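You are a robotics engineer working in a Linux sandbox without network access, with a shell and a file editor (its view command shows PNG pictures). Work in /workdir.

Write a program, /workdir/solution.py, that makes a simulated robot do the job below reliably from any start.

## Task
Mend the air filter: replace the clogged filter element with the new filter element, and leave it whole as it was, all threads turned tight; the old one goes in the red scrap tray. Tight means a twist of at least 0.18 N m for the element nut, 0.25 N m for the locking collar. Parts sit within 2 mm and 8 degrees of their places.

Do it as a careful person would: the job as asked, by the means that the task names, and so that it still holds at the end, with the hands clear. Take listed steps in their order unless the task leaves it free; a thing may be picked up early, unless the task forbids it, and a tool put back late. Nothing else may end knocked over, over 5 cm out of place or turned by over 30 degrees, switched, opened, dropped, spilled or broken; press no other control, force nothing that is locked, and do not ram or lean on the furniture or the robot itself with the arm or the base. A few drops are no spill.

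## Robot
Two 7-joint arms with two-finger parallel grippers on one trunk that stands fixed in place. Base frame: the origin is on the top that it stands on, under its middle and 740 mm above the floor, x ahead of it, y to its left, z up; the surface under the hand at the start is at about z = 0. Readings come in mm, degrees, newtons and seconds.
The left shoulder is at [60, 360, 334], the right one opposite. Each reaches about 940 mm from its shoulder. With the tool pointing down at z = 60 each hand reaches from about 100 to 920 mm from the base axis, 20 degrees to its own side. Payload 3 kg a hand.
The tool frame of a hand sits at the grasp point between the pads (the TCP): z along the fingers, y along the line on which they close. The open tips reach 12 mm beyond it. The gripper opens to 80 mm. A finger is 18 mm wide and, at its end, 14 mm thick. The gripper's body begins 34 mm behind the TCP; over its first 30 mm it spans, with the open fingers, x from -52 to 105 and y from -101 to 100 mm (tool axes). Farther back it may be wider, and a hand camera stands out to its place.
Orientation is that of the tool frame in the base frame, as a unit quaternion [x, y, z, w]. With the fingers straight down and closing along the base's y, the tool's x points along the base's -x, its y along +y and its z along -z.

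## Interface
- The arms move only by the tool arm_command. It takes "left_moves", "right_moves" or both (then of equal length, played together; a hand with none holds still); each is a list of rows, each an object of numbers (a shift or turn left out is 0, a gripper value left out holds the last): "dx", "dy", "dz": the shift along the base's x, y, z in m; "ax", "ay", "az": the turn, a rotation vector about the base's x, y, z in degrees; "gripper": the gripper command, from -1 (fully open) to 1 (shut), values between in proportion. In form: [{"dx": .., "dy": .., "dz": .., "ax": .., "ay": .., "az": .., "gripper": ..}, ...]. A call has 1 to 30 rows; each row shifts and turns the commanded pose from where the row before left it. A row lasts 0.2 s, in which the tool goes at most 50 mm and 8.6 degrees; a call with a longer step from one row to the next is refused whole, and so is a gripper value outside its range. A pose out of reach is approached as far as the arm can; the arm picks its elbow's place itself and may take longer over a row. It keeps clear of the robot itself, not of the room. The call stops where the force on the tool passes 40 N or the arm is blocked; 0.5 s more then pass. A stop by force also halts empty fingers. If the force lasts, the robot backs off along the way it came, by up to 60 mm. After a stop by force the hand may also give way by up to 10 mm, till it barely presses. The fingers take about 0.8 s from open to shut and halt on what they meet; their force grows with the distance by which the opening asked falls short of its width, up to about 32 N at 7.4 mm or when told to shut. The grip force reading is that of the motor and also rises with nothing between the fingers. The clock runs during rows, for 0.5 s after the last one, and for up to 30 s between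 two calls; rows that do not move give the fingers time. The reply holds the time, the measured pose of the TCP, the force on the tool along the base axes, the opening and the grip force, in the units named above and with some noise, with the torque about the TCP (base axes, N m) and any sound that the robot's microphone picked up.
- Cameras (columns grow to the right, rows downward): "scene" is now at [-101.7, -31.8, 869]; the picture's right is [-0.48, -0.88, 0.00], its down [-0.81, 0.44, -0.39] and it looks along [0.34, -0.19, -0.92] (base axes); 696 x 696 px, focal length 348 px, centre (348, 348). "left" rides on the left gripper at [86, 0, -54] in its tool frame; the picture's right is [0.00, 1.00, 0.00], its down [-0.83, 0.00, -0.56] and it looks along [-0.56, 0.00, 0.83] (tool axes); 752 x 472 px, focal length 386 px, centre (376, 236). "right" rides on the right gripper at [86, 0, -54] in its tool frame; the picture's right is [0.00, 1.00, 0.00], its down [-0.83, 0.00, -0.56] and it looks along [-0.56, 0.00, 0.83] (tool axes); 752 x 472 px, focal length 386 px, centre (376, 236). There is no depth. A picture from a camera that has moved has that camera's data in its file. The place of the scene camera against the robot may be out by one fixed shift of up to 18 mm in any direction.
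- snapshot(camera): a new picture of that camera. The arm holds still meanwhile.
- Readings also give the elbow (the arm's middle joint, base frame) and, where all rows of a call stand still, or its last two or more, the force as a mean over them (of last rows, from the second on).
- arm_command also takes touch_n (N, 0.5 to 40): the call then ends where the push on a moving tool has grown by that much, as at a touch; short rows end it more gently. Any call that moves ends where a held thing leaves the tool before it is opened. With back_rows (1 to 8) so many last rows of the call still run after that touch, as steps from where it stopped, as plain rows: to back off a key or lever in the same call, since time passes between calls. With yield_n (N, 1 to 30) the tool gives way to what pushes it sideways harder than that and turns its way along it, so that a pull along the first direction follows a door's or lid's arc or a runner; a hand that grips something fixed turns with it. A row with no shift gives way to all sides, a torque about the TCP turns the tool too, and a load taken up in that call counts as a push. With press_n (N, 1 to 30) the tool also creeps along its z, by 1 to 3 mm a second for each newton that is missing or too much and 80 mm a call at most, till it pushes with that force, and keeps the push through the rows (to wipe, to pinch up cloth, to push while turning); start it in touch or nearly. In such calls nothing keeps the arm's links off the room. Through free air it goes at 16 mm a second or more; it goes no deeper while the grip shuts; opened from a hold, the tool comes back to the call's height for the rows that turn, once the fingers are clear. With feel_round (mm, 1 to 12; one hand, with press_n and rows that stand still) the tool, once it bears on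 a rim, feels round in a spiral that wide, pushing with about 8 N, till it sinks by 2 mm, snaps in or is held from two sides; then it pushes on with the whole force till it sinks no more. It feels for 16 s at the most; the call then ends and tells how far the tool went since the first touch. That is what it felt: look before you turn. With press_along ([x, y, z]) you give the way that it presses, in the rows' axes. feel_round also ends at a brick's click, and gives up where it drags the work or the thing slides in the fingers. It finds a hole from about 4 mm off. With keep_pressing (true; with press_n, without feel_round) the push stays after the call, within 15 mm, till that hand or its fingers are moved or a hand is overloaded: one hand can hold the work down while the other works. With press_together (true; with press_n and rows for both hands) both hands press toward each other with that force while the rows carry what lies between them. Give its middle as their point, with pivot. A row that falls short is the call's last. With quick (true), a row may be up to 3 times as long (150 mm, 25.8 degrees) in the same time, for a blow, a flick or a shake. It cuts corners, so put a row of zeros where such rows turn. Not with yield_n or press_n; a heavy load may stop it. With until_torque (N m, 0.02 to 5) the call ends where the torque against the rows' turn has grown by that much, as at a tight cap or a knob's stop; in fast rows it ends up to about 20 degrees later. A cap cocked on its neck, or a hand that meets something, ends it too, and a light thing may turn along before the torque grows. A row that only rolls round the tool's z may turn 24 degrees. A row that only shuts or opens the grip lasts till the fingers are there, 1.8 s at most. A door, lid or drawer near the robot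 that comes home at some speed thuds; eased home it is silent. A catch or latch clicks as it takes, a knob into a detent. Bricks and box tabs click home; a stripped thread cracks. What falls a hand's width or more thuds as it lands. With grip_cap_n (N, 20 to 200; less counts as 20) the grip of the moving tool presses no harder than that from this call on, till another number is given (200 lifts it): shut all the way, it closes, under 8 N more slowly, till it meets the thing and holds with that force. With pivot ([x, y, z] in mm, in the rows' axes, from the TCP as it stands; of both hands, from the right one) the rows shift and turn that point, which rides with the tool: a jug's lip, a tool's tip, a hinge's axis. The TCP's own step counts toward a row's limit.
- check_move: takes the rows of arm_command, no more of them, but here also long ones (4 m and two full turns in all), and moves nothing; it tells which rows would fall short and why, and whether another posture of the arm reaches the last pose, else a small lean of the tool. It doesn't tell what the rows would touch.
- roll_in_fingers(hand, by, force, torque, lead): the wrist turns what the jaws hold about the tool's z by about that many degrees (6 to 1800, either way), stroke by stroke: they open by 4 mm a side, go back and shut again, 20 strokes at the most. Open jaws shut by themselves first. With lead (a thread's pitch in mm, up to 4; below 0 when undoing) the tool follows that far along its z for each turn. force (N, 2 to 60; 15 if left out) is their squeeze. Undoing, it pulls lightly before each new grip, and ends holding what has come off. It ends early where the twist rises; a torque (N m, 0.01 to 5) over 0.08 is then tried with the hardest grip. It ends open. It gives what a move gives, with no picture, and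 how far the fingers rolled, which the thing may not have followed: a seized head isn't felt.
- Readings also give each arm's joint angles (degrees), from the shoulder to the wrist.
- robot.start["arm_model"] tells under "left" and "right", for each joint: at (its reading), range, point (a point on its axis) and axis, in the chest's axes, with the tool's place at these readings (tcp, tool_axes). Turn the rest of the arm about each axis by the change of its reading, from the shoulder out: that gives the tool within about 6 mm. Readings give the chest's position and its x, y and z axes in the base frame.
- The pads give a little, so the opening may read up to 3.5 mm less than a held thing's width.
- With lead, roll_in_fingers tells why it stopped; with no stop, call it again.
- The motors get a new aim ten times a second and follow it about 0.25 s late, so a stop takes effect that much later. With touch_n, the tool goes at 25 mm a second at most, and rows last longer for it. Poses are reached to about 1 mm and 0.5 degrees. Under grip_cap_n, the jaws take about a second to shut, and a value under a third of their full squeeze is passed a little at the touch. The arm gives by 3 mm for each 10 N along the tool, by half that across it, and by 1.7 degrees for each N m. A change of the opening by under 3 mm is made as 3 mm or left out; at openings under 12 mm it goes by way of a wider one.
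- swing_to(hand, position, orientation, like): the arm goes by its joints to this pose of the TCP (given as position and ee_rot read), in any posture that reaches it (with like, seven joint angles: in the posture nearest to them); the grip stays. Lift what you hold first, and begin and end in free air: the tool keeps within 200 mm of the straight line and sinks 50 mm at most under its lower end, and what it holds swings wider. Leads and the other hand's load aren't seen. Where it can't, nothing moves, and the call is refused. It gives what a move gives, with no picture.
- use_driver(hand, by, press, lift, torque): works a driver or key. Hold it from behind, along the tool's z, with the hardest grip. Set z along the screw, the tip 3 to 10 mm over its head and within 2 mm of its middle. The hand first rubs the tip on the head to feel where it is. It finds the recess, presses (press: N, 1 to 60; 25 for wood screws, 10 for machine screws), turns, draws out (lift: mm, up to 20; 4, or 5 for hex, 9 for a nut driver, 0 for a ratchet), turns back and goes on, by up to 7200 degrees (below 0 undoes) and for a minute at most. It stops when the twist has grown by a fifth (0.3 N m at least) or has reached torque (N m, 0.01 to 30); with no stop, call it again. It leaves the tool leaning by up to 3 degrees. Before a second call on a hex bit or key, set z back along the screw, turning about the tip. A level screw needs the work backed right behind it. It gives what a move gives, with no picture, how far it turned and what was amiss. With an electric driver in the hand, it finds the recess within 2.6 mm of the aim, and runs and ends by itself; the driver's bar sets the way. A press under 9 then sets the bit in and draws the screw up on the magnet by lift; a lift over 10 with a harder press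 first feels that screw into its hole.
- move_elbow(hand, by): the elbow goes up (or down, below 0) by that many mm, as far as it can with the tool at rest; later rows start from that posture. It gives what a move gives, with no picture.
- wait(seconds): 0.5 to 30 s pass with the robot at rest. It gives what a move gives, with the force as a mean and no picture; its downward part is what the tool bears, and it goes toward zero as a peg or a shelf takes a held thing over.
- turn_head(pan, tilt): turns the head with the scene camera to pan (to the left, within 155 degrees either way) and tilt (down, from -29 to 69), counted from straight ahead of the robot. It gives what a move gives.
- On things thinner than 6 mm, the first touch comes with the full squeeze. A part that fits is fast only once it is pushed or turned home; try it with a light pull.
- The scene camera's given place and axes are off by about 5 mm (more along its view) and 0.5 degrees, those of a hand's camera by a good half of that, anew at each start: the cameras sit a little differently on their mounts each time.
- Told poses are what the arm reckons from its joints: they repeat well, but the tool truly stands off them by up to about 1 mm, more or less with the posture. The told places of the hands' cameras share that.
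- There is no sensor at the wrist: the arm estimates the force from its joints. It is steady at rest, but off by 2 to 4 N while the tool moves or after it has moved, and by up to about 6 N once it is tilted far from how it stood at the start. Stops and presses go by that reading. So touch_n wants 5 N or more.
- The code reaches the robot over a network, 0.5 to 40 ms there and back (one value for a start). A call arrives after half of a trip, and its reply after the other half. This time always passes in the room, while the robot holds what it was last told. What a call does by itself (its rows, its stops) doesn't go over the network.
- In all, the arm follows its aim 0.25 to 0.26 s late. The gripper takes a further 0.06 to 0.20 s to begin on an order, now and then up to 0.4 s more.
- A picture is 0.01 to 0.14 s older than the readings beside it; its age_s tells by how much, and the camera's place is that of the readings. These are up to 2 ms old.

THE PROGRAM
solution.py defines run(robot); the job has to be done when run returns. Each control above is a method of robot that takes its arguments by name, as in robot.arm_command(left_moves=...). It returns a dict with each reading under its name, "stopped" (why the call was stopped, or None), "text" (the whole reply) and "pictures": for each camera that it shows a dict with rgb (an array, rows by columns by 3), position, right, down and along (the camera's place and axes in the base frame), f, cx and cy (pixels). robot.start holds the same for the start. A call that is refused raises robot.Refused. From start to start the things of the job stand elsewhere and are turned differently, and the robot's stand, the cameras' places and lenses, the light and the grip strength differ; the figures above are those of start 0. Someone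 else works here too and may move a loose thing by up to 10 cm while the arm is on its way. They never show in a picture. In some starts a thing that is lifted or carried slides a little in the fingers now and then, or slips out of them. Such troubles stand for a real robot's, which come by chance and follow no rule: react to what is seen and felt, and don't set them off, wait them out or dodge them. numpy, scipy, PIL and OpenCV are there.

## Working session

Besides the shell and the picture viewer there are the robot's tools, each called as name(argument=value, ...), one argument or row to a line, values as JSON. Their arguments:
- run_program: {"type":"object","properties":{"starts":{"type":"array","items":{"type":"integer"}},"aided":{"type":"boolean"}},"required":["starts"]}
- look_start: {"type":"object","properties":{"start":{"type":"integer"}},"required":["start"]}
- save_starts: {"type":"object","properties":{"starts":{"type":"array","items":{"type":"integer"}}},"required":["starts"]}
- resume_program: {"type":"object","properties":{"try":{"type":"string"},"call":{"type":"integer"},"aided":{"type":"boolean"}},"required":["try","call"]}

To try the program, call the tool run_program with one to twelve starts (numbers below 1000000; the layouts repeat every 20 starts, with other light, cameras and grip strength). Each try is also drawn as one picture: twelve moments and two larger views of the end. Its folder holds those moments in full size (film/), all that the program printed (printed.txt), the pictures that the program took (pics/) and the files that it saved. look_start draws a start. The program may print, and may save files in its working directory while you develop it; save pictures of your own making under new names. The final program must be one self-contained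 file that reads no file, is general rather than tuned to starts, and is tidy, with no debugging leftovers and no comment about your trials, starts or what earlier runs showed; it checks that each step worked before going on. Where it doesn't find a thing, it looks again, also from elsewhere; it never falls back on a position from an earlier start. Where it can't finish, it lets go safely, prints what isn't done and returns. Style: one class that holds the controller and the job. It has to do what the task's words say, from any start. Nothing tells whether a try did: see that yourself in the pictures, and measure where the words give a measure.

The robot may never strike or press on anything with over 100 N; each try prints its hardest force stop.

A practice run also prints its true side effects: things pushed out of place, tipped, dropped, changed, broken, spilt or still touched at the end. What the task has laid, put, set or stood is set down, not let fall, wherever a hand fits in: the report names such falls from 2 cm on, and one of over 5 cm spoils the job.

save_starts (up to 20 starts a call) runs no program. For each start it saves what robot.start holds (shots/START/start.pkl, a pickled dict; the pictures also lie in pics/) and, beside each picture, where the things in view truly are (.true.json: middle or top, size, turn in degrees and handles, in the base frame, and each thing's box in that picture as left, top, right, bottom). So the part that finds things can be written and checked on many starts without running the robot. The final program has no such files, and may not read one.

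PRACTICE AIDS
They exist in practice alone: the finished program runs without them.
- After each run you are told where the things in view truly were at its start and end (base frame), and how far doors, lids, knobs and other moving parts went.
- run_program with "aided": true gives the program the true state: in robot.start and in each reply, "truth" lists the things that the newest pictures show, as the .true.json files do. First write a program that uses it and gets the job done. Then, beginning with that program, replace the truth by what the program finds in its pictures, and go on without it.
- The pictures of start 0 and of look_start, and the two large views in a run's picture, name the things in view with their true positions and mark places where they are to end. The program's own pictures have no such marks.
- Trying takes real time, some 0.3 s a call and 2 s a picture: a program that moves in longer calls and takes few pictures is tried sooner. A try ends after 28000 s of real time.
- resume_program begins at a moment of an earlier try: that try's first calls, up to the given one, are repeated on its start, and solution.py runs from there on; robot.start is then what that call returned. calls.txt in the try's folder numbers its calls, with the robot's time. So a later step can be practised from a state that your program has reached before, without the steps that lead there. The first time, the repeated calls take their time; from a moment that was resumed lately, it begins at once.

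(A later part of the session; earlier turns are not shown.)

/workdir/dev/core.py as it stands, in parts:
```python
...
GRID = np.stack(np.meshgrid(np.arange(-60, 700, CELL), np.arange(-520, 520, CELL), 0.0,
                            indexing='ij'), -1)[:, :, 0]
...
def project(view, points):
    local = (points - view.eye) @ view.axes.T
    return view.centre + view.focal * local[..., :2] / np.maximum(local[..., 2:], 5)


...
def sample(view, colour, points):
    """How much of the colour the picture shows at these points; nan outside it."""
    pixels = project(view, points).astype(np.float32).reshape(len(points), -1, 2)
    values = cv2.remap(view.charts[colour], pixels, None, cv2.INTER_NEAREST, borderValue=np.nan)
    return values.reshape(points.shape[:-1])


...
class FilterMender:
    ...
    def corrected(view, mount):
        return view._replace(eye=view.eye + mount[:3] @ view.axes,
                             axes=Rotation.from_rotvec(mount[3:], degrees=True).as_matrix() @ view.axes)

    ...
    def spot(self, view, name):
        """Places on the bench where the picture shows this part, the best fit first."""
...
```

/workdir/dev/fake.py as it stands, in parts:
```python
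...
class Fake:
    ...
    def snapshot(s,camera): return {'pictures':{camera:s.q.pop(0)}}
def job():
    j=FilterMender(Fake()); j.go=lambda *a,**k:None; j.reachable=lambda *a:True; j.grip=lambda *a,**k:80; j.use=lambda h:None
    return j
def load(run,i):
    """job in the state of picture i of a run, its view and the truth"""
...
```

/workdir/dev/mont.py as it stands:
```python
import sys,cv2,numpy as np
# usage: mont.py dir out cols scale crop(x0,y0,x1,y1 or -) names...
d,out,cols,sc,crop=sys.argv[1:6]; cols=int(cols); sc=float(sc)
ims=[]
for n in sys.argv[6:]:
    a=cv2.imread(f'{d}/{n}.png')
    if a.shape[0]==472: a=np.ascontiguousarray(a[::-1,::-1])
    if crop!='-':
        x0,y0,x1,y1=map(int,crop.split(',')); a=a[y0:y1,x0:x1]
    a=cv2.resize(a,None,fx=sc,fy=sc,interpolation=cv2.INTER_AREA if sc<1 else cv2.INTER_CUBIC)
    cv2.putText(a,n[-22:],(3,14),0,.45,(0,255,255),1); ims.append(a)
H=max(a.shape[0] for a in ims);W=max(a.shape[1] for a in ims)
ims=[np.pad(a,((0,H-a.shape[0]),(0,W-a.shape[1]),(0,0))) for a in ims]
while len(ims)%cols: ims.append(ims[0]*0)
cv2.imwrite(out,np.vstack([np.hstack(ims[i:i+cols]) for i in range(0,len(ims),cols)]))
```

```bash
cd /workdir; cat dev/debug.py; cat dev/mk.sh; cat dev/fake.py; cat /tmp/t.py; ls runs
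```

```text
# ======================================================================== development only
import pickle, time, traceback, functools
np.set_printoptions(precision=1, suppress=True, linewidth=220)
TRUE = {'bowl': 'clear filter bowl', 'nut': 'element nut', 'baffle': 'baffle disc', 'seal': 'element seal',
        'old element': 'clogged filter element', 'new element': 'new filter element'}
SHORT = {v: k for k, v in TRUE.items()}; SHORT.update({'locking collar': 'collar', 'slotted guard': 'guard', 'red scrap tray': 'tray', 'filter leaflet': 'leaflet', 'swirl ring': 'swirl'})
LOG = open('log.txt', 'w', buffering=1)
class Spy:
    def __init__(s, robot):
        s._r = robot; s.start = robot.start; s.Refused = robot.Refused; s.n = 0; s.t = 0; s.pics = 0; s.T = {}; s.job = None; s.off = None; s.now = {}
        s.note(robot.start)
    def log(s, *a): print('%4d %6.1f' % (s.n, s.t), *a, file=LOG)
    def note(s, rep):
        j = s.job
        s.now = {SHORT[t['name']]: t for t in rep.get('truth', []) if t['name'] in SHORT}
        for n, t in s.now.items():
            o = s.T.get(n); s.T[n] = t
            mine = j and (j.held or getattr(j, 'busy', None))
            if o and j and not (n == mine or (mine == 'bowl' and n in ('collar', 'guard')) or n == 'collar' and j.aim[j.hand][5] > 60):
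                d = np.array(t['centre']) - o['centre']
                if (np.abs(d).max() > 3 or abs(t['tilt'] - o['tilt']) > 5) and n not in ('collar', 'guard'): s.log('   !! MOVED', n, o['centre'], '->', t['centre'], 'tilt', t['tilt'], 'yaw', o['yaw'], t['yaw'])
        if j and j.held and j.held in s.now and 'left_position' in rep:
            t = s.now[j.held]; R = Rotation.from_quat(rep[j.hand + '_ee_rot'])
            off = np.r_[R.inv().apply(np.array(t['centre']) - rep[j.hand + '_position']), t['tilt']]
            if s.off is None or np.abs(off - s.off)[:3].max() > 1.7 or abs(off - s.off)[3] > 2.5:
                s.log('   held' if s.off is None else '   !! SLID', j.held, off, 'tcp', np.array(rep[j.hand + '_position']), 'w', rep[j.hand + '_grip_width']); s.off = off
        if j and not j.held: s.off = None
    def __getattr__(s, name):
        f = getattr(s._r, name)
        def g(**k):
            s.n += 1
            rep = f(**k); s.t = rep.get('time', s.t)
            if name == 'check_move': return rep
            s.note(rep); j = s.job; h = j.hand
            if name == 'snapshot':
                p = dict(rep['pictures'][k['camera']]); cv2.imwrite('p%03d.png' % s.pics, p.pop('rgb')[..., ::-1])
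                state = {k: v for k, v in vars(j).items() if k not in ('robot', 'readings', 'free', 'fixtures', 'leaflet')}
                state['readings'] = {k: v for k, v in j.readings.items() if k not in ('pictures', 'truth', 'arm_model')}
                pickle.dump((p, s.now, state), open('p%03d.pkl' % s.pics, 'wb')); s.pics += 1
                return rep
            extra = [x for x in rep['text'].split('\n') if not x.startswith(('stops so', 'time', 'left_', 'right_', 'left joints', 'right joints', 'chest', 'head', 'stopped'))]
            if rep['stopped'] or extra or name != 'arm_command':
                s.log('     ', name if name != 'arm_command' else '', {a: b for a, b in k.items() if 'moves' not in a and a != 'hand'}, 'p', np.array(rep[h + '_position']), 'F', rep[h + '_ft_force'], 'Tz', rep[h + '_torque'][2], 'w', rep[h + '_grip_width'],
                      (rep['stopped'] or '').replace('the force on the tool ', '')[:140].split('; the comm')[0], *[e[:160] for e in extra])
            return rep
        return g
def traced(name):
    f = getattr(FilterMender, name)
    @functools.wraps(f)
    def g(self, *a, **k):
        s = self.robot
        if name == 'take': self.busy = a[0]
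        if name in ('bring', 'search', 'turn_collar', 'empty_hand', 'take', 'survey'): s.log('>>', name, *[x for x in a if isinstance(x, (str, np.ndarray))], self.hand)
        try: r = f(self, *a, **k)
        except RuntimeError as e:
            if not getattr(e, 'told', 0): s.log('   !! FAIL in', name, ':', e); e.told = 1
            raise
        finally:
            if name == 'bring': self.busy = None
        if name == 'look':
            out = []
            for n in r[1]:
                t = s.now.get(n); est = self.tray.mean(0) if n == 'tray' else self.places[n]
                out.append('%s %s' % (n, (est[:2] - t['centre'][:2]) if t else est[:2]))
            s.log('   look p%03d' % (s.pics - 1), self.aim[self.hand], '; '.join(out))
        elif name == 'calibrate': s.log('   calibrate', self.hand, self.axes[self.hand], np.round(self.mount[self.hand], 2).tolist(), 'true', s.T.get('collar', {}).get('centre'))
        elif name == 'map_bench':
            pickle.dump((self.free, self.fixtures, self.leaflet), open('bench.pkl', 'wb'))
            L = self.leaflet; t = s.T.get('leaflet')
            s.log('   leaflet', None if L is None else (L[0], L[L[:, 2] == 0][-1]), t and (t['centre'], t['yaw']), 'fixtures', len(self.fixtures))
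        elif name in ('collar_arc', 'plan'): s.log('  ', name, self.hand, r)
        elif name == 'stroke':
            if not r[1] or s.n % 7 == 0: s.log('   stroke', np.round(r[0]), r[1], 'F', self.readings[self.hand + '_ft_force'], s.now.get('collar', {}).get('yaw'))
        elif name in ('bring', 'turn_collar'):
            s.log('   done', {n: (t['centre'], t['yaw'], t['tilt']) for n, t in s.T.items() if n == (a[0] if name == 'bring' else 'collar')}, self.turns if name == 'turn_collar' else '')
        return r
    setattr(FilterMender, name, g)
for _n in TRACE if 'TRACE' in globals() else ('bring', 'search', 'turn_collar', 'empty_hand', 'take', 'survey', 'look', 'calibrate', 'map_bench', 'collar_arc', 'plan', 'stroke', 'fit', 'set_down', 'approach'):
    if hasattr(FilterMender, _n): traced(_n)
def run(robot):
    s = Spy(robot); t0 = time.process_time()
    job = s.job = FilterMender(s)
    try: (experiment if 'experiment' in globals() else FilterMender.mend)(job)
    except Exception: s.log(traceback.format_exc()); print(traceback.format_exc()[-300:])
    s.log('END cpu %.0f' % (time.process_time() - t0), {n: (t['centre'], t['yaw'], t['tilt']) for n, t in s.T.items()})
#!/bin/sh
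cd /workdir; cat dev/core.py dev/debug.py $1 > solution.py; python -m py_compile solution.py
import sys,pickle,numpy as np,cv2,glob
sys.path.insert(0,'/workdir/dev')
import core
from core import *
np.set_printoptions(precision=1, suppress=True, linewidth=220)
class Fake:
    Refused=ValueError
    def __init__(s): s.start=pickle.load(open('/workdir/shots/0/start.pkl','rb')); s.q=[]
    def snapshot(s,camera): return {'pictures':{camera:s.q.pop(0)}}
def job():
    j=FilterMender(Fake()); j.go=lambda *a,**k:None; j.reachable=lambda *a:True; j.grip=lambda *a,**k:80; j.use=lambda h:None
    return j
def load(run,i):
    """job in the state of picture i of a run, its view and the truth"""
    p,T,state=pickle.load(open(f'{run}/p{i:03d}.pkl','rb')); p['rgb']=cv2.imread(f'{run}/p{i:03d}.png')[...,::-1]
    j=job(); vars(j).update(state)
    try: j.free,j.fixtures,j.leaflet=pickle.load(open(f'{run}/bench.pkl','rb'))
    except OSError: pass
    j.robot.q=[p]*9
    return j,T,p
from fake import *
import time
for s in [0,1,2,3,6,7,8,10,12,15,17,19]:
    P={n:pickle.load(open(f'runs/019_start{s}/{n}.pkl','rb'))[0] for n in 'sv0 sv1 k0 k1 k2 k3 k4'.split()}
    T=pickle.load(open(f'runs/019_start{s}/T.pkl','rb'))
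    j=job(); j.robot.q=[P[n] for n in 'sv0 sv1 k0 k0 k1 k2 k3 k4'.split()]
    t0=time.time()
    try: j.survey()
    except Exception as e: print(s,'ERR',repr(e)); continue
    L=j.leaflet
    print(s,'%.1fs'%(time.time()-t0),j.axis[:2]-T['locking collar']['centre'][:2],j.mount['left'],'new',j.places['new element'][:2]-T['new filter element']['centre'][:2],'tray',j.tray.mean(0)[:2]-T['scrap']['top'][:2],None if L is None else (L[0],L[L[:,2]==0][-1]),T['filter leaflet']['centre'][:2],len(j.fixtures))
    j.robot.q=[P[n] for n in 'k0 k1 k2 k3 k4'.split()]
    for i in range(5):
        v,seen=j.look(); print('    ',[(n,(j.places[n][:2]-T['new filter element']['centre'][:2]) if n!='tray' else j.tray.mean(0)[:2]-T['scrap']['top'][:2]) for n in seen],'%.2f'%j.match(v,'bowl',j.seat('bowl'),3)[1],end='')
    print()
002_start0
003_start0
004_start0
005_start0
006_start0
007_start0
008_start0
009_start0
010_start0
011_start0
012_start0
013_start0
013_start2
014_start2
015_start0
016_start0
017_start0
018_start0
019_start0
019_start1
019_start10
019_start12
019_start15
019_start17
019_start19
019_start2
019_start3
019_start6
019_start7
019_start8
```

```bash
cd /workdir; sed -n 330,602p dev/core.py
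```

```text
    def spot_tray(self, view):
        for blob in blobs(cv2.morphologyEx(view.charts['red'], cv2.MORPH_CLOSE, disc(2)) > 0.4):
            rim = ground(view, blob[:, 0].astype(float), TRAY_RIM - 6)
            box = cv2.minAreaRect(rim[:, :2].astype(np.float32))
            if 88 < min(box[1]) and max(box[1]) < 135 and box[0][0] > -50:
                self.tray = np.c_[cv2.boxPoints(box), np.full(4, TRAY_RIM)]
                return True
        return False

    def look(self):
        """Take a picture and bring the places of the loose things up to date."""
        view = self.snapshot()
        seen = ['tray'] if self.spot_tray(view) else []
        for name in PARTS:
            if name in self.fitted or name == self.held:
                continue
            last = self.places.get(name)
            found = self.spot(view, name)
            if last is not None:
                place, quality = self.match(view, name, last, 6)
                found = [(place, quality)] if quality > 0.4 else [f for f in found if apart(f[0], last) < 140]
            if found:
                self.places[name] = found[0][0]
                seen.append(name)
        return view, seen

    # ------------------------------------------------------------------ the bench

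    @property
    def axis(self):
        return self.axes.get(self.hand, self.axes['left'])

    def seat(self, name):
        return raised(self.axis, PARTS[name].seat)

    def others(self, name):
        """Places of all parts but this one and the one in the hand."""
        places = {**self.places, **{other: self.seat(other) for other in self.fitted}}
        return {other: place for other, place in places.items() if other not in (name, self.held)}

    @staticmethod
    def viewpoint(eye, yaw, tilt):
        """The pose that puts the hand's camera at this point."""
        return pose(eye - attitude(pose(eye, yaw, tilt)).apply(CAMERA), yaw, tilt)

    def survey(self):
        """Look over the bench from above, and find the filter, the tray and the new element."""
        self.use('left')
        self.grip(80)
        seen, wood, red = (np.zeros(GRID.shape[:2], bool) for _ in range(3))
        for stations in (((240, 0, 34), (240, 0, 8)), ((260, 200, 30), (260, 200, 8)), ((300, -130, 30), (300, -130, 8))):
            views = []
            for x, y, tilt in stations:
                self.go(self.viewpoint(np.array([x, y, 520.0]), 0, tilt))
                view = self.snapshot()
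                clear = project(view, GRID)[..., 1] < 325  # the fingers fill the rows below
                shown = sample(view, 'wood', GRID)
                seen |= clear & ~np.isnan(shown)
                wood |= clear & (shown > 0.5)
                red |= clear & (sample(view, 'red', GRID) > 0.3)
                self.spot_tray(view)
                views.append(view)
            things = seen & ~wood & ~red
            if self.find_filter(things, wood | red):
                break
        else:
            raise RuntimeError('the filter was not found')
        self.map_bench(things, wood)
        for view in views:
            for place, _ in self.spot(view, 'new element')[:1]:
                self.places.setdefault('new element', place)
        if 'new element' not in self.places:
            self.search('new element')

    def find_filter(self, things, bare):
        """Try the islands of the filter's size, until one shows the bowl's brass knob."""
        def share(mask, kernel):
            return cv2.filter2D(mask.astype(np.float32), -1, kernel / kernel.sum(), borderType=cv2.BORDER_CONSTANT)
        ring = disc(95 / CELL) - np.pad(disc(75 / CELL), 95 // CELL - 75 // CELL)
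        score = share(things, disc(40 / CELL)) * share(bare, ring)
        while score.max() > 0.55:
            guess = GRID.reshape(-1, 3)[score.argmax()]
            score[apart(GRID, guess) < 80] = 0
            if not self.reachable(pose(raised(guess, 260))):
                continue
            self.go(pose(raised(guess, 350)), pose(raised(guess, 260)) - [40, 0, 0, 0, 0, 0])
            view = self.snapshot()
            place, quality = self.match(view, 'bowl', raised(guess, PARTS['bowl'].seat), 35)
            if quality > 0.3 and self.shows_collar(view, raised(place, -6)):
                self.calibrate(at_height(place, 0))
                return True
        return False

    def calibrate(self, guess):
        """See the knob from several sides: that gives the filter's axis and the camera's true place."""
        middle = PARTS['bowl'].seat + np.mean(PARTS['bowl'].mark[1:])
        self.mount[self.hand] = np.zeros(6)
        views, pixels = [], []
        for yaw, height, back in ((0, 290, 50), (0, 197, 0), (-88, 197, 0), (-176, 197, 0), (-176, 290, 50)):
            yaw *= SIDE[self.hand]
            goal = pose(raised(guess, height) - back * heading(yaw), yaw)
            if not self.reachable(goal):
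                continue
            self.go(goal)
            view = self.snapshot()
            place, quality = self.match(view, 'bowl', raised(guess, PARTS['bowl'].seat), 16)
            if quality > 0.3:
                views.append(view)
                pixels.append(project(view, at_height(place, middle)))

        def errors(values):
            knob = np.array([*values[6:], middle])
            misses = [project(self.corrected(v, values[:6]), knob) - p for v, p in zip(views, pixels)]
            return np.concatenate([*misses, values[:3] / 3, values[3:6] / 0.3])
        if len(views) < 3:
            raise RuntimeError('the knob of the bowl was not seen well')
        values = least_squares(errors, np.r_[np.zeros(6), guess[:2]], loss='soft_l1').x
        self.mount[self.hand] = values[:6]
        self.axes[self.hand] = np.array([*values[6:], 0.0])

    def map_bench(self, things, wood):
        """Note where the bench is bare, where the leaflet leans and where other work stands."""
        bare = cv2.morphologyEx(wood.astype(np.uint8), cv2.MORPH_CLOSE, disc(1))
        self.free = CELL * cv2.distanceTransform(np.pad(bare, 1), cv2.DIST_L2, 5)[1:-1, 1:-1]
        things = things & (apart(GRID, self.axis) > 85) & (GRID[..., 0] > 170)
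        things = cv2.morphologyEx(things.astype(np.uint8), cv2.MORPH_OPEN, disc(22 / CELL))
        points = [np.zeros((0, 3))]
        for blob in blobs(things):
            edge = GRID[blob[:, 0, 1], blob[:, 0, 0]]
            corners = cv2.approxPolyDP(cv2.convexHull(edge[:, :2].astype(np.float32)), 6, True)[:, 0]
            sides = [(a, b) for a, b in zip(corners, np.roll(corners, 1, 0))
                     if abs(a[1] - b[1]) > 280 and abs(a[0] - b[0]) < 220]
            if sides:
                a, b = sorted(min(sides, key=lambda ends: ends[0][0] + ends[1][0]), key=lambda end: end[1])
                along = np.array([*(b - a), 0]) / apart(a, b)
                slope = np.cross(along, UP) * np.cos(LEAFLET_SLOPE) + UP * np.sin(LEAFLET_SLOPE)
                self.leaflet = np.array([[*a, 0] + s * along + t * slope for t in np.arange(0, 340, 15)
                                         for s in np.arange(-25, apart(a, b) + 32, 15)])
                points.append(self.leaflet)
            else:
                points.extend(edge[::3] + z * UP for z in (10, 40, 70, 100))
        self.fixtures = np.vstack(points)

    def search(self, name):
        """Look for a loose part from many sides, beginning round its last place."""
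        centre = self.places.pop(name, self.axis)
        spots = sorted(((x, y) for x in (120, 270, 420) for y in (-220, -70, 80, 230)),
                       key=lambda spot: apart(spot, centre))
        looks = [(centre, yaw) for yaw in (0, -90, -180)] + [(spot, yaw) for yaw in (0, -150) for spot in spots]
        for spot, yaw in looks:
            yaw *= SIDE[self.hand]
            way = self.route(pose(np.array([spot[0], spot[1], 310]) - 50 * heading(yaw), yaw))
            if self.reachable(*way):
                self.go(*way)
                if name in self.look()[1]:
                    return
        raise RuntimeError('the %s was not found' % name)

    def obstacles(self, name=None, housing=True):
        """Points on all things but the named part."""
        solids = [(self.axis, *size) for size in HOUSING] if housing else []
        for other, place in self.others(name).items():
            if other == 'bowl' and (housing or other not in self.fitted):
                solids += [(place, 30, 0, 17), (place, 24, 17, 84), (place, 19, 84, 107)]
            elif other not in self.fitted or housing:
                solids.append((place, PARTS[other].radius, 0, PARTS[other].height))
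        points = [cylinder(*solid, rings=2 + int(solid[3] - solid[2]) // 15, count=8 + int(solid[1]) // 2)
                  for solid in solids]
        if self.tray is not None:
            points.append(np.linspace(self.tray, np.roll(self.tray, 1, 0), 10).reshape(-1, 3))
        return np.vstack([self.fixtures, *points])

    def clearance(self, goal, opening, points):
        """The least room between the hand at this pose and the points."""
        points = points[apart(points, goal) < 360]
        local = (points - goal[:3]) @ attitude(goal).as_matrix()
        fingers = ((-10, -opening / 2 - 20, -34), (10, opening / 2 + 20, 12))
        room = 100.0
        for low, high in (fingers, *HAND):
            outside = np.maximum(low - local, local - high)
            gaps = np.linalg.norm(np.maximum(outside, 0), axis=1) + np.minimum(outside.max(1), 0)
            room = gaps.min(initial=room)
        if goal[5] > 60:  # level hand: wrist and forearm come down as well
            bulge = -90 * SIDE[self.hand]
            for ball in ((0, 0, -207), (86, 0, -207), (86, bulge, -207), (190, 0.8 * bulge, -235)):
                room = (np.linalg.norm(local - ball, axis=1) - 62).min(initial=room)
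        return room

    def postures(self, name, point, tilt, yaws=None, prefer=None):
        """Poses for the TCP at this point that leave the hand room, with their rank, the best first."""
        middle = self.middle_yaw(point)
        prefer = (self.aim[self.hand][3] + middle) / 2 if prefer is None else prefer
        points = self.obstacles(name)
        ranked = []
        for yaw in middle + np.arange(-150, 151, 15) if yaws is None else yaws:
            goal = pose(point, yaw, tilt)
            room = self.clearance(goal, PARTS[name].width + 22, points) if point[2] < 90 or name != 'bowl' else 20
            if room > 0:
                ranked.append((min(room, 20) - abs(yaw - prefer) / 30, goal))
        return sorted(ranked, key=lambda entry: -entry[0])

    def first_reachable(self, ranked):
        for _, goal in ranked:
            if self.reachable(*self.route(goal), goal):
                return goal
        return None

    def parking(self, name):
        """Bare places where the part can stand out of the way and be taken again, the best first."""
        part = PARTS[name]
        cells = GRID[::4, ::4].reshape(-1, 3)
        room = self.free[::4, ::4].ravel() - part.radius - 25
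        tall = name == 'bowl'
        room = np.minimum(room, apart(cells, self.axis) - (150 if tall else 115))
        for other, place in self.others(name).items():
            if other not in self.fitted:
                room = np.minimum(room, apart(cells, place) - (140 if tall or other == 'bowl' else 62))
        if self.tray is not None:
            room = np.minimum(room, apart(cells, self.tray.mean(0)) - (170 if tall else 115))
        shoulder = [60, 360 * SIDE[self.hand]]
        cost = (apart(cells, self.axis) - 3 * np.minimum(room, 0) + 3 * np.maximum(300 - apart(cells, shoulder), 0)
                + 3 * np.maximum(170 - cells[:, 0], 0))
        usable = np.flatnonzero((room > -40) & (self.free[::4, ::4].ravel() > part.radius + 12))
        chosen = []
        for cell in cells[usable[np.argsort(cost[usable])]]:
            if len(chosen) < 14 and all(apart(cell, other) > 35 for other in chosen):
                chosen.append(cell)
        return chosen

    def release_pose(self, name, goal, tilt, yaw):
        """Where the TCP sets the part down in the filter, in the tray or on the bench."""
        part = PARTS[name]
        yaws = [yaw - self.bowl_turn] if name == 'bowl' and goal == 'filter' else None
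        if goal == 'filter':
            places = [self.seat(name)]
        elif goal == 'tray':
            middle = at_height(self.tray.mean(0), TRAY_FLOOR)
            places = [middle] + [at_height(middle + 0.4 * (corner - middle), TRAY_FLOOR) for corner in self.tray]
        else:
            places = self.parking(name)
        for place in places:
            ranked = self.postures(name, raised(place, part.grip), tilt, yaws, yaw if name == 'bowl' else None)
            found = self.first_reachable([entry for entry in ranked if goal != 'bench' or entry[0] > 8])
            if found is not None:
                return found
        return None

    def plan(self, name, goal):
        """Choose the hand and the grasp with which the part can be both taken and set down."""
        for hand in SIDE:
            self.use(hand)
            place = self.seat(name) if name in self.fitted else self.places[name]
            point = raised(place, PARTS[name].grip)
            prefer = self.middle_yaw(point) - 70 if name == 'nut' and name in self.fitted else None
            options = []
            for tilt in (0, -14, 14, -27, 27) if 'element' in name else (0,):
                options.append(self.postures(name, point, tilt, prefer=prefer))
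            for least in (5, -100):
                for ranked in options:
                    for entry in [entry for entry in ranked if entry[0] > least]:
                        grasp = self.first_reachable([entry])
                        if grasp is None:
                            continue
                        if self.release_pose(name, goal, grasp[5], grasp[3]) is not None:
                            return grasp
                        if name != 'bowl':
                            break
        raise RuntimeError('no hand can bring the %s to the %s' % (name, goal))

    # ------------------------------------------------------------------ handling

    def lookout(self, goal):
```

```bash
cd /workdir; sed -i '1s/^/import sys; sys.path.insert(0,"dev")\n/' /tmp/t.py; python /tmp/t.py
```

```text
0 0.5s [ 0.2 -0.2] [ 0.3 -2.4  3.   0.   0.1  0.1] new [2.2 1.2] tray [0.8 1.8] None [618.0, -143.0] 172
     [('new element', array([ 1.2, -0. ]))] 0.55     [('new element', array([0.9, 0.2]))] 0.73     [('tray', array([2.1, 2.2]))] 0.77     [('tray', array([ 0.2, -0.3])), ('new element', array([ 1. , -1.3]))] 0.77     [('tray', array([ 0.5, -0.3])), ('new element', array([ 0.9, -1.3]))] 0.54
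1 0.4s [ 0.3 -0.7] [1.  3.  3.9 0.2 0.1 0.1] new [-2.  -0.8] tray [-3.9 -1.1] None [492.0, -107.0] 120
     [('tray', array([ 2.1, -0.2])), ('new element', array([ 2.6, -0.6]))] 0.69     [('new element', array([ 2.5, -1.1]))] 0.78     [('tray', array([ 1.3, -0.2])), ('new element', array([ 1.6, -1.5]))] 0.82     [('tray', array([0.1, 2.1]))] 0.83     [('tray', array([ 0.2, -0.6]))] 0.64
2 0.4s [-1.3 -0.7] [ 2.3 -1.8  4.9  0.1 -0.   0. ] new [-4.3 -5.6] tray [-1.4 -5. ] (array([364.,   7.,   0.]), array([364., 367.,   0.])) [391.0, 114.0] 739
     [('tray', array([-1.9, -1.4]))] 0.47     [('tray', array([0.3, 1.3]))] 0.62     [('tray', array([-0.1, -0.2]))] 0.70     [('tray', array([-2.6,  0.6]))] 0.65     [('tray', array([-3.3,  0.3])), ('new element', array([-4.7, -1.2]))] 0.44
3 0.4s [0.1 0.7] [-0.9 -1.  -1.  -0.1 -0.  -0.1] new [1.  2.1] tray [1.7 2.4] (array([ 379.5, -185. ,    0. ]), array([388.4, 249.9,   0. ])) [478.0, 30.0] 798
     [('new element', array([0.8, 0.8]))] 0.62     [('new element', array([0.3, 1. ]))] 0.66     [('tray', array([0.3, 1.8]))] 0.74     [('tray', array([1.9, 0. ])), ('new element', array([-0.1,  0.2]))] 0.73     [('tray', array([1.5, 0.4])), ('new element', array([0. , 0.2]))] 0.56
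6 0.4s [-0.4 -0.1] [-1.6 -3.5  3.2  0.   0.2  0.1] new [2.9 1.7] tray [1.4 4.5] None [533.0, 13.0] 120
     [('new element', array([-0.9,  0.7]))] 0.55     [('new element', array([-1.4, -0. ]))] 0.74     [('tray', array([2.5, 0. ])), ('new element', array([-1. , -1.2]))] 0.74     [('new element', array([-1.8, -0.8]))] 0.72     [('tray', array([-1.6,  0. ])), ('new element', array([-2. , -0.8]))] 0.55
7 0.3s [ 0.1 -0.3] [-3.5  2.  -2.8 -0.1  0.1  0. ] new [-1.5  3.4] tray [2.5 7.5] None [554.0, -50.0] 108
     [] 0.54     [] 0.63     [('tray', array([3. , 2.4])), ('new element', array([ 0.6, -2.2]))] 0.67     [('tray', array([0.3, 1.8])), ('new element', array([-1.8, -1.4]))] 0.65     [('tray', array([0.2, 1.3])), ('new element', array([-1.7, -1.1]))] 0.53
8 0.3s [ 0.1 -0. ] [-0.6  1.8  1.4  0.1 -0.1 -0.1] new [-3.5  0.5] tray [-4.9  0.1] None [529.0, 166.0] 296
     [('new element', array([0.1, 1. ]))] 0.51     [('new element', array([0.2, 1.4]))] 0.69     [('tray', array([1.4, 4.2])), ('new element', array([0.2, 1.8]))] 0.67     [('tray', array([2.6, 2.4])), ('new element', array([0.2, 0.9]))] 0.67     [('tray', array([2. , 2.3])), ('new element', array([0.4, 0.9]))] 0.49
10 0.3s [ 0.4 -0.4] [ 0.4 -0.2  4.3  0.1 -0.1 -0. ] new [-0.9 -1.9] tray [ 0.1 -2.1] None [520.0, -23.0] 304
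     [('tray', array([2.1, 0.5]))] 0.50     [] 0.67     [('tray', array([1.3, 2.3])), ('new element', array([ 0.6, -1.7]))] 0.78     [('tray', array([-0.2,  3.3]))] 0.73     [('tray', array([-0.1, -0.1])), ('new element', array([-0.6, -1.6]))] 0.48
12 0.4s [-0.1  0.4] [-1.  -1.5  3.1  0.1  0.1  0. ] new [2.3 1.5] tray [-0.6  1. ] None [542.0, -63.0] 108
     [('new element', array([1.1, 0.7]))] 0.62     [] 0.75     [('tray', array([-1.3,  1.4])), ('new element', array([1.1, 0.3]))] 0.80     [('tray', array([-0.3, -0.8]))] 0.80     [('tray', array([-0.2, -0.9]))] 0.61
15 0.4s [-0.3  1. ] [-3.8  4.4 -2.2 -0.   0.1  0. ] new [-5.2  4.8] tray [-6.8  7.3] None [537.0, -75.0] 164
     [('tray', array([-0.1,  2.1]))] 0.58     [('tray', array([-0.5,  2.4]))] 0.68     [('tray', array([-0.8,  3.9])), ('new element', array([0.9, 0.6]))] 0.68     [('tray', array([-11.3,   0.8])), ('new element', array([0.5, 0.8]))] 0.68     [('tray', array([-13. ,   0.6])), ('new element', array([-0. ,  1.1]))] 0.57
17 ERR IndexError('pop from empty list')
19 0.3s [0.1 0.7] [-0.4 -0.9  0.3 -0.   0.1  0. ] new [2.1 0.4] tray [3. 2.] None [453.0, -1.0] 372
     [('new element', array([2.6, 0.6]))] 0.40     [('new element', array([1.9, 1.3]))] 0.48     [('tray', array([-0.8,  1.4]))] 0.59     [('tray', array([-0.1,  2.2])), ('new element', array([-2.5,  2.4]))] 0.57     [('tray', array([-1.2,  2.7])), ('new element', array([-3. ,  2.6]))] 0.38
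```

```bash
cd /workdir; cat > /tmp/t2.py <<'E'
import sys; sys.path.insert(0,"dev")
from fake import *
out=[]
for s in [0,1,2,6,8,10,17,19]:
    P={n:pickle.load(open(f'runs/019_start{s}/{n}.pkl','rb'))[0] for n in 'sv0 sv1 k0 k1 k2 k3 k4'.split()}
    j=job(); j.robot.q=[P[n] for n in 'sv0 sv1'.split()]
    seen, wood, red = (np.zeros(GRID.shape[:2], bool) for _ in range(3))
    for i in range(2):
        view=j.snapshot()
        clear = project(view, GRID)[..., 1] < 325
        shown = sample(view, 'wood', GRID)
        seen |= clear & ~np.isnan(shown)
        wood |= clear & (shown > 0.5)
        red |= clear & (sample(view, 'red', GRID) > 0.3)
    im=np.zeros((*seen.shape,3),np.uint8); im[seen]=(255,255,255); im[wood]=(60,120,180); im[red]=(0,0,255)
    im=im[::-1,::-1]
    a=cv2.resize(P['sv0']['rgb'][...,::-1],None,fx=190/472,fy=190/472,interpolation=cv2.INTER_AREA)
    out.append(np.hstack([a,im]))
cv2.imwrite('/tmp/o.png',np.vstack([np.hstack(out[i:i+2]) for i in range(0,8,2)]))
E
python /tmp/t2.py
```

```text
(no output)
```

View /tmp/o.png

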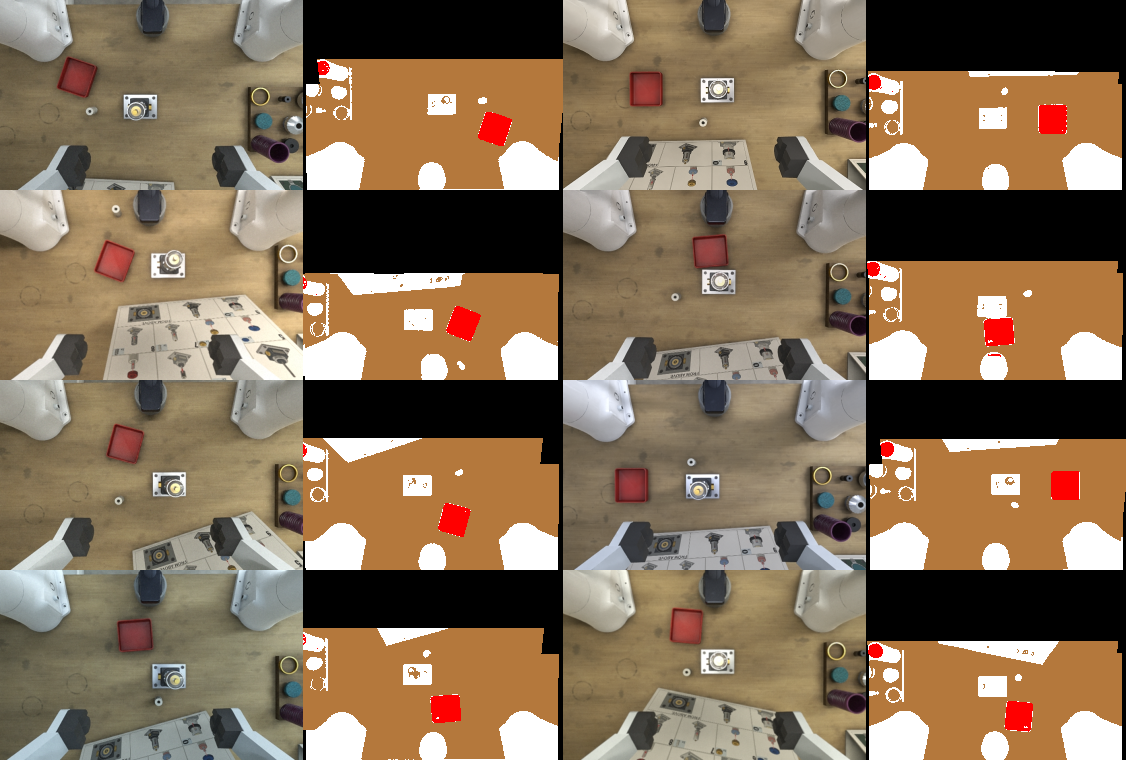

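```bash
cd /workdir; python - <<'E'
import pickle,numpy as np
for n in 'sv0 sv1 k0'.split():
    p=pickle.load(open(f'runs/019_start0/{n}.pkl','rb'))[0]
    print(n,p['position'],p['along'])
E
python dev/mont.py runs/019_start0 /tmp/o.png 2 0.7 - sv0 sv1; grep -n "sv0\|sv%d\|sv1" -n dev/exp.py solution.py | head
```

```text
sv0 [240.   -0.8 520.5] [ 4.9e-03 -5.0e-04 -1.0e+00]
sv1 [290.4 -40.4 500.2] [ 0.105   0.     -0.9944]
k0 [194.7 -40.1 354.3] [ 0.5604 -0.0043 -0.8282]
solution.py:85:    b.go(h, *look((240, 0, 520), 0, 34)); b.snap(h, 'sv0'); b.snap('scene', 'sc')
solution.py:86:    b.go(h, *look((C[0] + 10, C[1], 500), 0, 28)); b.snap(h, 'sv1')
```

View /tmp/o.png

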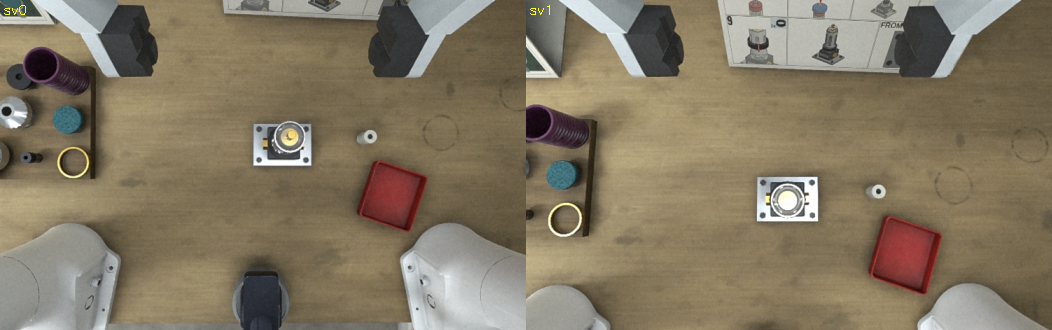

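```bash
cd /workdir; python - <<'E'
s=open('dev/core.py').read()
s=s.replace("""            for place, _ in self.spot(view, 'new element')[:1]:""","""            for place, _ in self.spot(self.corrected(view, self.mount['left']), 'new element')[:1]:""")
open('dev/core.py','w').write(s)
E
sed -n 318,331p dev/core.py; sh dev/mk.sh
```

```text
        covers += [cylinder(place, PARTS[other].radius, 0, PARTS[other].height)
                   for other, place in self.others(name).items() if PARTS[other].colour == PARTS[name].colour]
        if self.leaflet is not None and name != 'bowl':
            covers.append(self.leaflet[self.leaflet[:, 2] < view.eye[2] - 20])
        pixel = tuple(map(float, project(view, point)))
        return all(cv2.pointPolygonTest(outline(view, cover), pixel, False) < 0 for cover in covers)

    @staticmethod
    def shows_collar(view, place):
        ring = cylinder(place, 28.5, 8, 15)
        near = ring[(ring - place)[:, :2] @ (view.eye - place)[:2] > 0]
        return np.nan_to_num(sample(view, 'black', near)).mean() > 0.35

    def spot_tray(self, view):
```

run_program(
  starts=[0,1,2,3,4,5,6,7],
  aided=true,
)

```text
start 0: the program ran to its end; ended at 217 s after 180 calls; force stops 0; side effects: none; picture: runs/020_start0/film.png
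truly, at the start (base frame, mm): new filter element middle [292.0, -195.0, 18.0], turned 57.0 degrees; clear filter bowl middle [280.0, -40.0, 111.0], turned -90.0 degrees; slotted guard middle [280.0, -40.0, 100.0], turned -90.0 degrees; element nut middle [280.0, -40.0, 129.0], turned -90.0 degrees; locking collar middle [280.0, -40.0, 58.0], turned -90.0 degrees; scrap top [184.0, -244.0, 4.0], turned -109.0 degrees; filter leaflet middle [618.0, -143.0, 133.0], turned -92.0 degrees
truly, at the end (base frame, mm): swirl ring middle [280.0, -40.0, 65.0], turned -90.0 degrees; new filter element middle [292.0, -195.0, 18.0], turned 57.0 degrees; baffle disc middle [280.0, -40.0, 118.0], turned -90.0 degrees; clear filter bowl middle [178.0, 72.0, 55.0], turned -96.0 degrees; slotted guard middle [178.0, 73.0, 44.0], turned -96.0 degrees; element nut middle [280.0, -40.0, 129.0], turned -90.0 degrees; locking collar middle [178.0, 73.0, 9.0], turned -54.0 degrees; clogged filter element middle [280.0, -40.0, 88.0], turned -90.0 degrees; scrap top [184.0, -244.0, 4.0], turned -109.0 degrees
no hand can bring the nut to the bench; trying again
no hand can bring the nut to the bench; trying again
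no hand can bring the nut to the bench; trying again
no hand can bring the nut to the bench; trying again
no hand can bring the nut to the bench; trying again
no hand can bring the nut to the bench; trying again
Stopped: the nut could not be brought to the bench. Not done: take off the nut, take off the baffle, take off the seal, put the old element in the tray, fit the new element, fit the seal, fit the baffle, fit the nut, fit the bowl, tighten the collar.

start 1: the program ran to its end; ended at 308 s after 267 calls; force stops 0; side effects: none; picture: runs/020_start1/film.png
truly, at the start (base frame, mm): new filter element middle [331.0, -35.0, 18.0], turned -83.0 degrees; clear filter bowl middle [230.0, 10.0, 111.0], turned -90.0 degrees; slotted guard middle [230.0, 10.0, 100.0], turned -90.0 degrees; element nut middle [230.0, 10.0, 129.0], turned -90.0 degrees; locking collar middle [230.0, 10.0, 58.0], turned -90.0 degrees; scrap top [225.0, -220.0, 4.0], turned -90.0 degrees; filter leaflet middle [492.0, -107.0, 133.0], turned -89.0 degrees
truly, at the end (base frame, mm): swirl ring middle [230.0, 10.0, 65.0], turned -90.0 degrees; new filter element middle [331.0, -35.0, 18.0], turned -83.0 degrees; element seal middle [230.0, 10.0, 110.0], turned -90.0 degrees; baffle disc middle [230.0, 10.0, 118.0], turned -90.0 degrees; clear filter bowl middle [275.0, 152.0, 55.0], turned -85.0 degrees; slotted guard middle [275.0, 153.0, 44.0], turned -84.0 degrees; element nut middle [230.0, 10.0, 129.0], turned -90.0 degrees; locking collar middle [274.0, 153.0, 9.0], turned -73.0 degrees; clogged filter element middle [230.0, 10.0, 88.0], turned -90.0 degrees; scrap top [225.0, -220.0, 4.0], turned -90.0 degrees
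no hand can bring the nut to the bench; trying again
no hand can bring the nut to the bench; trying again
no hand can bring the nut to the bench; trying again
no hand can bring the nut to the bench; trying again
no hand can bring the nut to the bench; trying again
no hand can bring the nut to the bench; trying again
Stopped: the nut could not be brought to the bench. Not done: take off the nut, take off the baffle, take off the seal, put the old element in the tray, fit the new element, fit the seal, fit the baffle, fit the nut, fit the bowl, tighten the collar.

start 2: the program ran to its end; ended at 267 s after 265 calls; force stops 0; side effects: none; picture: runs/020_start2/film.png
truly, at the start (base frame, mm): new filter element middle [9.0, -104.0, 18.0], turned 151.0 degrees; clear filter bowl middle [180.0, 60.0, 111.0], turned -90.0 degrees; slotted guard middle [180.0, 60.0, 100.0], turned -90.0 degrees; element nut middle [180.0, 60.0, 129.0], turned -90.0 degrees; locking collar middle [180.0, 60.0, 58.0], turned -90.0 degrees; scrap top [167.0, -113.0, 4.0], turned 69.0 degrees; filter leaflet middle [391.0, 114.0, 133.0], turned -85.0 degrees
truly, at the end (base frame, mm): swirl ring middle [180.0, 60.0, 65.0], turned -90.0 degrees; new filter element middle [9.0, -104.0, 18.0], turned 151.0 degrees; baffle disc middle [180.0, 60.0, 118.0], turned -90.0 degrees; clear filter bowl middle [180.0, 60.0, 111.0], turned -90.0 degrees; slotted guard middle [180.0, 60.0, 100.0], turned -90.0 degrees; element nut middle [180.0, 60.0, 129.0], turned -90.0 degrees; locking collar middle [180.0, 60.0, 63.0], turned -84.0 degrees; clogged filter element middle [180.0, 60.0, 88.0], turned -90.0 degrees; scrap top [167.0, -113.0, 4.0], turned 69.0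 degrees; filter leaflet middle [392.0, 115.0, 133.0], turned -85.0 degrees; red scrap tray middle [167.0, -113.0, 11.0], turned 69.0 degrees; fleece disc middle [222.0, 445.0, 30.0], turned -90.0 degrees; exhaust ring middle [146.0, 441.0, 20.0], turned -90.0 degrees; ribbed grip middle [298.0, 445.0, 54.0], turned -90.0 degrees
Stopped: the right hand did not get through. Not done: undo the collar, take off the bowl, take off the nut, take off the baffle, take off the seal, put the old element in the tray, fit the new element, fit the seal, fit the baffle, fit the nut, fit the bowl, tighten the collar.

start 3: the program ran to its end; ended at 339 s after 297 calls; force stops 0; side effects: none; picture: runs/020_start3/film.png
truly, at the start (base frame, mm): new filter element middle [316.0, -78.0, 18.0], turned 120.0 degrees; clear filter bowl middle [280.0, 10.0, 111.0], turned -90.0 degrees; slotted guard middle [280.0, 10.0, 100.0], turned -90.0 degrees; element nut middle [280.0, 10.0, 129.0], turned -90.0 degrees; locking collar middle [280.0, 10.0, 58.0], turned -90.0 degrees; scrap top [173.0, -102.0, 4.0], turned -83.0 degrees; filter leaflet middle [478.0, 30.0, 133.0], turned -91.0 degrees; ribbed grip middle [398.0, 395.0, 54.0], turned -90.0 degrees
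truly, at the end (base frame, mm): swirl ring middle [280.0, 10.0, 65.0], turned -90.0 degrees; new filter element middle [316.0, -78.0, 18.0], turned 120.0 degrees; element seal middle [280.0, 10.0, 110.0], turned -90.0 degrees; baffle disc middle [280.0, 10.0, 118.0], turned -90.0 degrees; clear filter bowl middle [324.0, 153.0, 55.0], turned -85.0 degrees; slotted guard middle [323.0, 153.0, 44.0], turned -85.0 degrees; element nut middle [280.0, 10.0, 129.0], turned -90.0 degrees; locking collar middle [323.0, 153.0, 9.0], turned -77.0 degrees; clogged filter element middle [280.0, 10.0, 88.0], turned -90.0 degrees; scrap top [173.0, -102.0, 4.0], turned -83.0 degrees
no hand can bring the nut to the bench; trying again
no hand can bring the nut to the bench; trying again
no hand can bring the nut to the bench; trying again
no hand can bring the nut to the bench; trying again
no hand can bring the nut to the bench; trying again
no hand can bring the nut to the bench; trying again
Stopped: the nut could not be brought to the bench. Not done: take off the nut, take off the baffle, take off the seal, put the old element in the tray, fit the new element, fit the seal, fit the baffle, fit the nut, fit the bowl, tighten the collar.

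start 4: the program ran to its end; ended at 236 s after 194 calls; force stops 0; side effects: none; picture: runs/020_start4/film.png
truly, at the start (base frame, mm): new filter element middle [228.0, -130.0, 18.0], turned -81.0 degrees; clear filter bowl middle [280.0, 60.0, 111.0], turned -90.0 degrees; slotted guard middle [280.0, 60.0, 100.0], turned -90.0 degrees; element nut middle [280.0, 60.0, 129.0], turned -90.0 degrees; locking collar middle [280.0, 60.0, 58.0], turned -90.0 degrees; scrap top [326.0, -110.0, 4.0], turned -9.0 degrees; filter leaflet middle [559.0, -35.0, 133.0], turned -104.0 degrees; ribbed grip middle [398.0, 445.0, 54.0], turned -90.0 degrees
truly, at the end (base frame, mm): swirl ring middle [280.0, 60.0, 65.0], turned -90.0 degrees; new filter element middle [228.0, -130.0, 18.0], turned -81.0 degrees; element seal middle [280.0, 60.0, 110.0], turned -90.0 degrees; baffle disc middle [280.0, 60.0, 118.0], turned -90.0 degrees; clear filter bowl middle [340.0, 201.0, 55.0], turned -96.0 degrees; slotted guard middle [340.0, 201.0, 44.0], turned -96.0 degrees; element nut middle [280.0, 60.0, 129.0], turned -90.0 degrees; locking collar middle [340.0, 201.0, 9.0], turned -48.0 degrees; clogged filter element middle [280.0, 60.0, 88.0], turned -90.0 degrees; scrap top [326.0, -110.0, 4.0], turned -9.0 degrees
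no hand can bring the nut to the bench; trying again
no hand can bring the nut to the bench; trying again
no hand can bring the nut to the bench; trying again
no hand can bring the nut to the bench; trying again
no hand can bring the nut to the bench; trying again
no hand can bring the nut to the bench; trying again
Stopped: the nut could not be brought to the bench. Not done: take off the nut, take off the baffle, take off the seal, put the old element in the tray, fit the new element, fit the seal, fit the baffle, fit the nut, fit the bowl, tighten the collar.

start 5: the program ran to its end; ended at 43 s after 58 calls; force stops 0; side effects: none; picture: runs/020_start5/film.png
truly, at the start (base frame, mm): new filter element middle [192.0, 12.0, 18.0], turned 13.0 degrees; clear filter bowl middle [280.0, 60.0, 111.0], turned -90.0 degrees; slotted guard middle [280.0, 60.0, 100.0], turned -90.0 degrees; element nut middle [280.0, 60.0, 129.0], turned -90.0 degrees; locking collar middle [280.0, 60.0, 58.0], turned -90.0 degrees; scrap top [256.0, -153.0, 4.0], turned 81.0 degrees; filter leaflet middle [525.0, -33.0, 133.0], turned -93.0 degrees
truly, at the end (base frame, mm): swirl ring middle [280.0, 60.0, 65.0], turned -90.0 degrees; new filter element middle [192.0, 12.0, 18.0], turned 13.0 degrees; clear filter bowl middle [280.0, 60.0, 111.0], turned -90.0 degrees; slotted guard middle [280.0, 60.0, 100.0], turned -90.0 degrees; element nut middle [280.0, 60.0, 129.0], turned -90.0 degrees; locking collar middle [280.0, 60.0, 58.0], turned -90.0 degrees; clogged filter element middle [280.0, 60.0, 88.0], turned -90.0 degrees; scrap top [256.0, -153.0, 4.0], turned 81.0 degrees; red scrap tray middle [256.0, -153.0, 11.0], turned 81.0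 degrees; filter leaflet middle [547.0, -78.0, 133.0], turned -97.0 degrees
Stopped: the left hand did not get through. Not done: undo the collar, take off the bowl, take off the nut, take off the baffle, take off the seal, put the old element in the tray, fit the new element, fit the seal, fit the baffle, fit the nut, fit the bowl, tighten the collar.

start 6: the program ran to its end; ended at 358 s after 309 calls; force stops 0; side effects: none; picture: runs/020_start6/film.png
truly, at the start (base frame, mm): new filter element middle [279.0, -126.0, 18.0], turned -151.0 degrees; clear filter bowl middle [230.0, 10.0, 111.0], turned -90.0 degrees; slotted guard middle [230.0, 10.0, 100.0], turned -90.0 degrees; element nut middle [230.0, 10.0, 129.0], turned -90.0 degrees; locking collar middle [230.0, 10.0, 58.0], turned -90.0 degrees; scrap top [132.0, -18.0, 4.0], turned -175.0 degrees; filter leaflet middle [533.0, 13.0, 133.0], turned -82.0 degrees; ribbed grip middle [348.0, 395.0, 54.0], turned -90.0 degrees
truly, at the end (base frame, mm): new filter element middle [279.0, -126.0, 18.0], turned -151.0 degrees; baffle disc middle [230.0, 10.0, 118.0], turned -90.0 degrees; clear filter bowl middle [371.0, 56.0, 55.0], turned -85.0 degrees; slotted guard middle [371.0, 57.0, 44.0], turned -85.0 degrees; element nut middle [230.0, 10.0, 129.0], turned -90.0 degrees; locking collar middle [372.0, 57.0, 9.0], turned -52.0 degrees; clogged filter element middle [230.0, 10.0, 88.0], turned -90.0 degrees; scrap top [132.0, -18.0, 4.0], turned -175.0 degrees
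no hand can bring the nut to the bench; trying again
no hand can bring the nut to the bench; trying again
no hand can bring the nut to the bench; trying again
no hand can bring the nut to the bench; trying again
no hand can bring the nut to the bench; trying again
no hand can bring the nut to the bench; trying again
Stopped: the nut could not be brought to the bench. Not done: take off the nut, take off the baffle, take off the seal, put the old element in the tray, fit the new element, fit the seal, fit the baffle, fit the nut, fit the bowl, tighten the collar.

start 7: the program ran to its end; ended at 379 s after 329 calls; force stops 0; side effects: none; picture: runs/020_start7/film.png
truly, at the start (base frame, mm): new filter element middle [352.0, 51.0, 18.0], turned -12.0 degrees; clear filter bowl middle [280.0, 60.0, 111.0], turned -90.0 degrees; slotted guard middle [280.0, 60.0, 100.0], turned -90.0 degrees; element nut middle [280.0, 60.0, 129.0], turned -90.0 degrees; locking collar middle [280.0, 60.0, 58.0], turned -90.0 degrees; scrap top [169.0, -92.0, 4.0], turned 70.0 degrees; filter leaflet middle [554.0, -50.0, 133.0], turned -91.0 degrees; ribbed grip middle [398.0, 445.0, 54.0], turned -90.0 degrees
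truly, at the end (base frame, mm): swirl ring middle [280.0, 60.0, 65.0], turned -90.0 degrees; new filter element middle [352.0, 51.0, 18.0], turned -12.0 degrees; baffle disc middle [280.0, 60.0, 118.0], turned -90.0 degrees; clear filter bowl middle [340.0, 200.0, 55.0], turned -96.0 degrees; slotted guard middle [340.0, 200.0, 44.0], turned -93.0 degrees; element nut middle [280.0, 60.0, 129.0], turned -90.0 degrees; locking collar middle [339.0, 200.0, 9.0], turned -60.0 degrees; clogged filter element middle [280.0, 60.0, 88.0], turned -90.0 degrees; scrap top [169.0, -92.0, 4.0], turned 70.0 degrees
the fingers did not close on the bowl; trying again
no hand can bring the nut to the bench; trying again
no hand can bring the nut to the bench; trying again
no hand can bring the nut to the bench; trying again
no hand can bring the nut to the bench; trying again
no hand can bring the nut to the bench; trying again
no hand can bring the nut to the bench; trying again
Stopped: the nut could not be brought to the bench. Not done: take off the nut, take off the baffle, take off the seal, put the old element in the tray, fit the new element, fit the seal, fit the baffle, fit the nut, fit the bowl, tighten the collar.
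```

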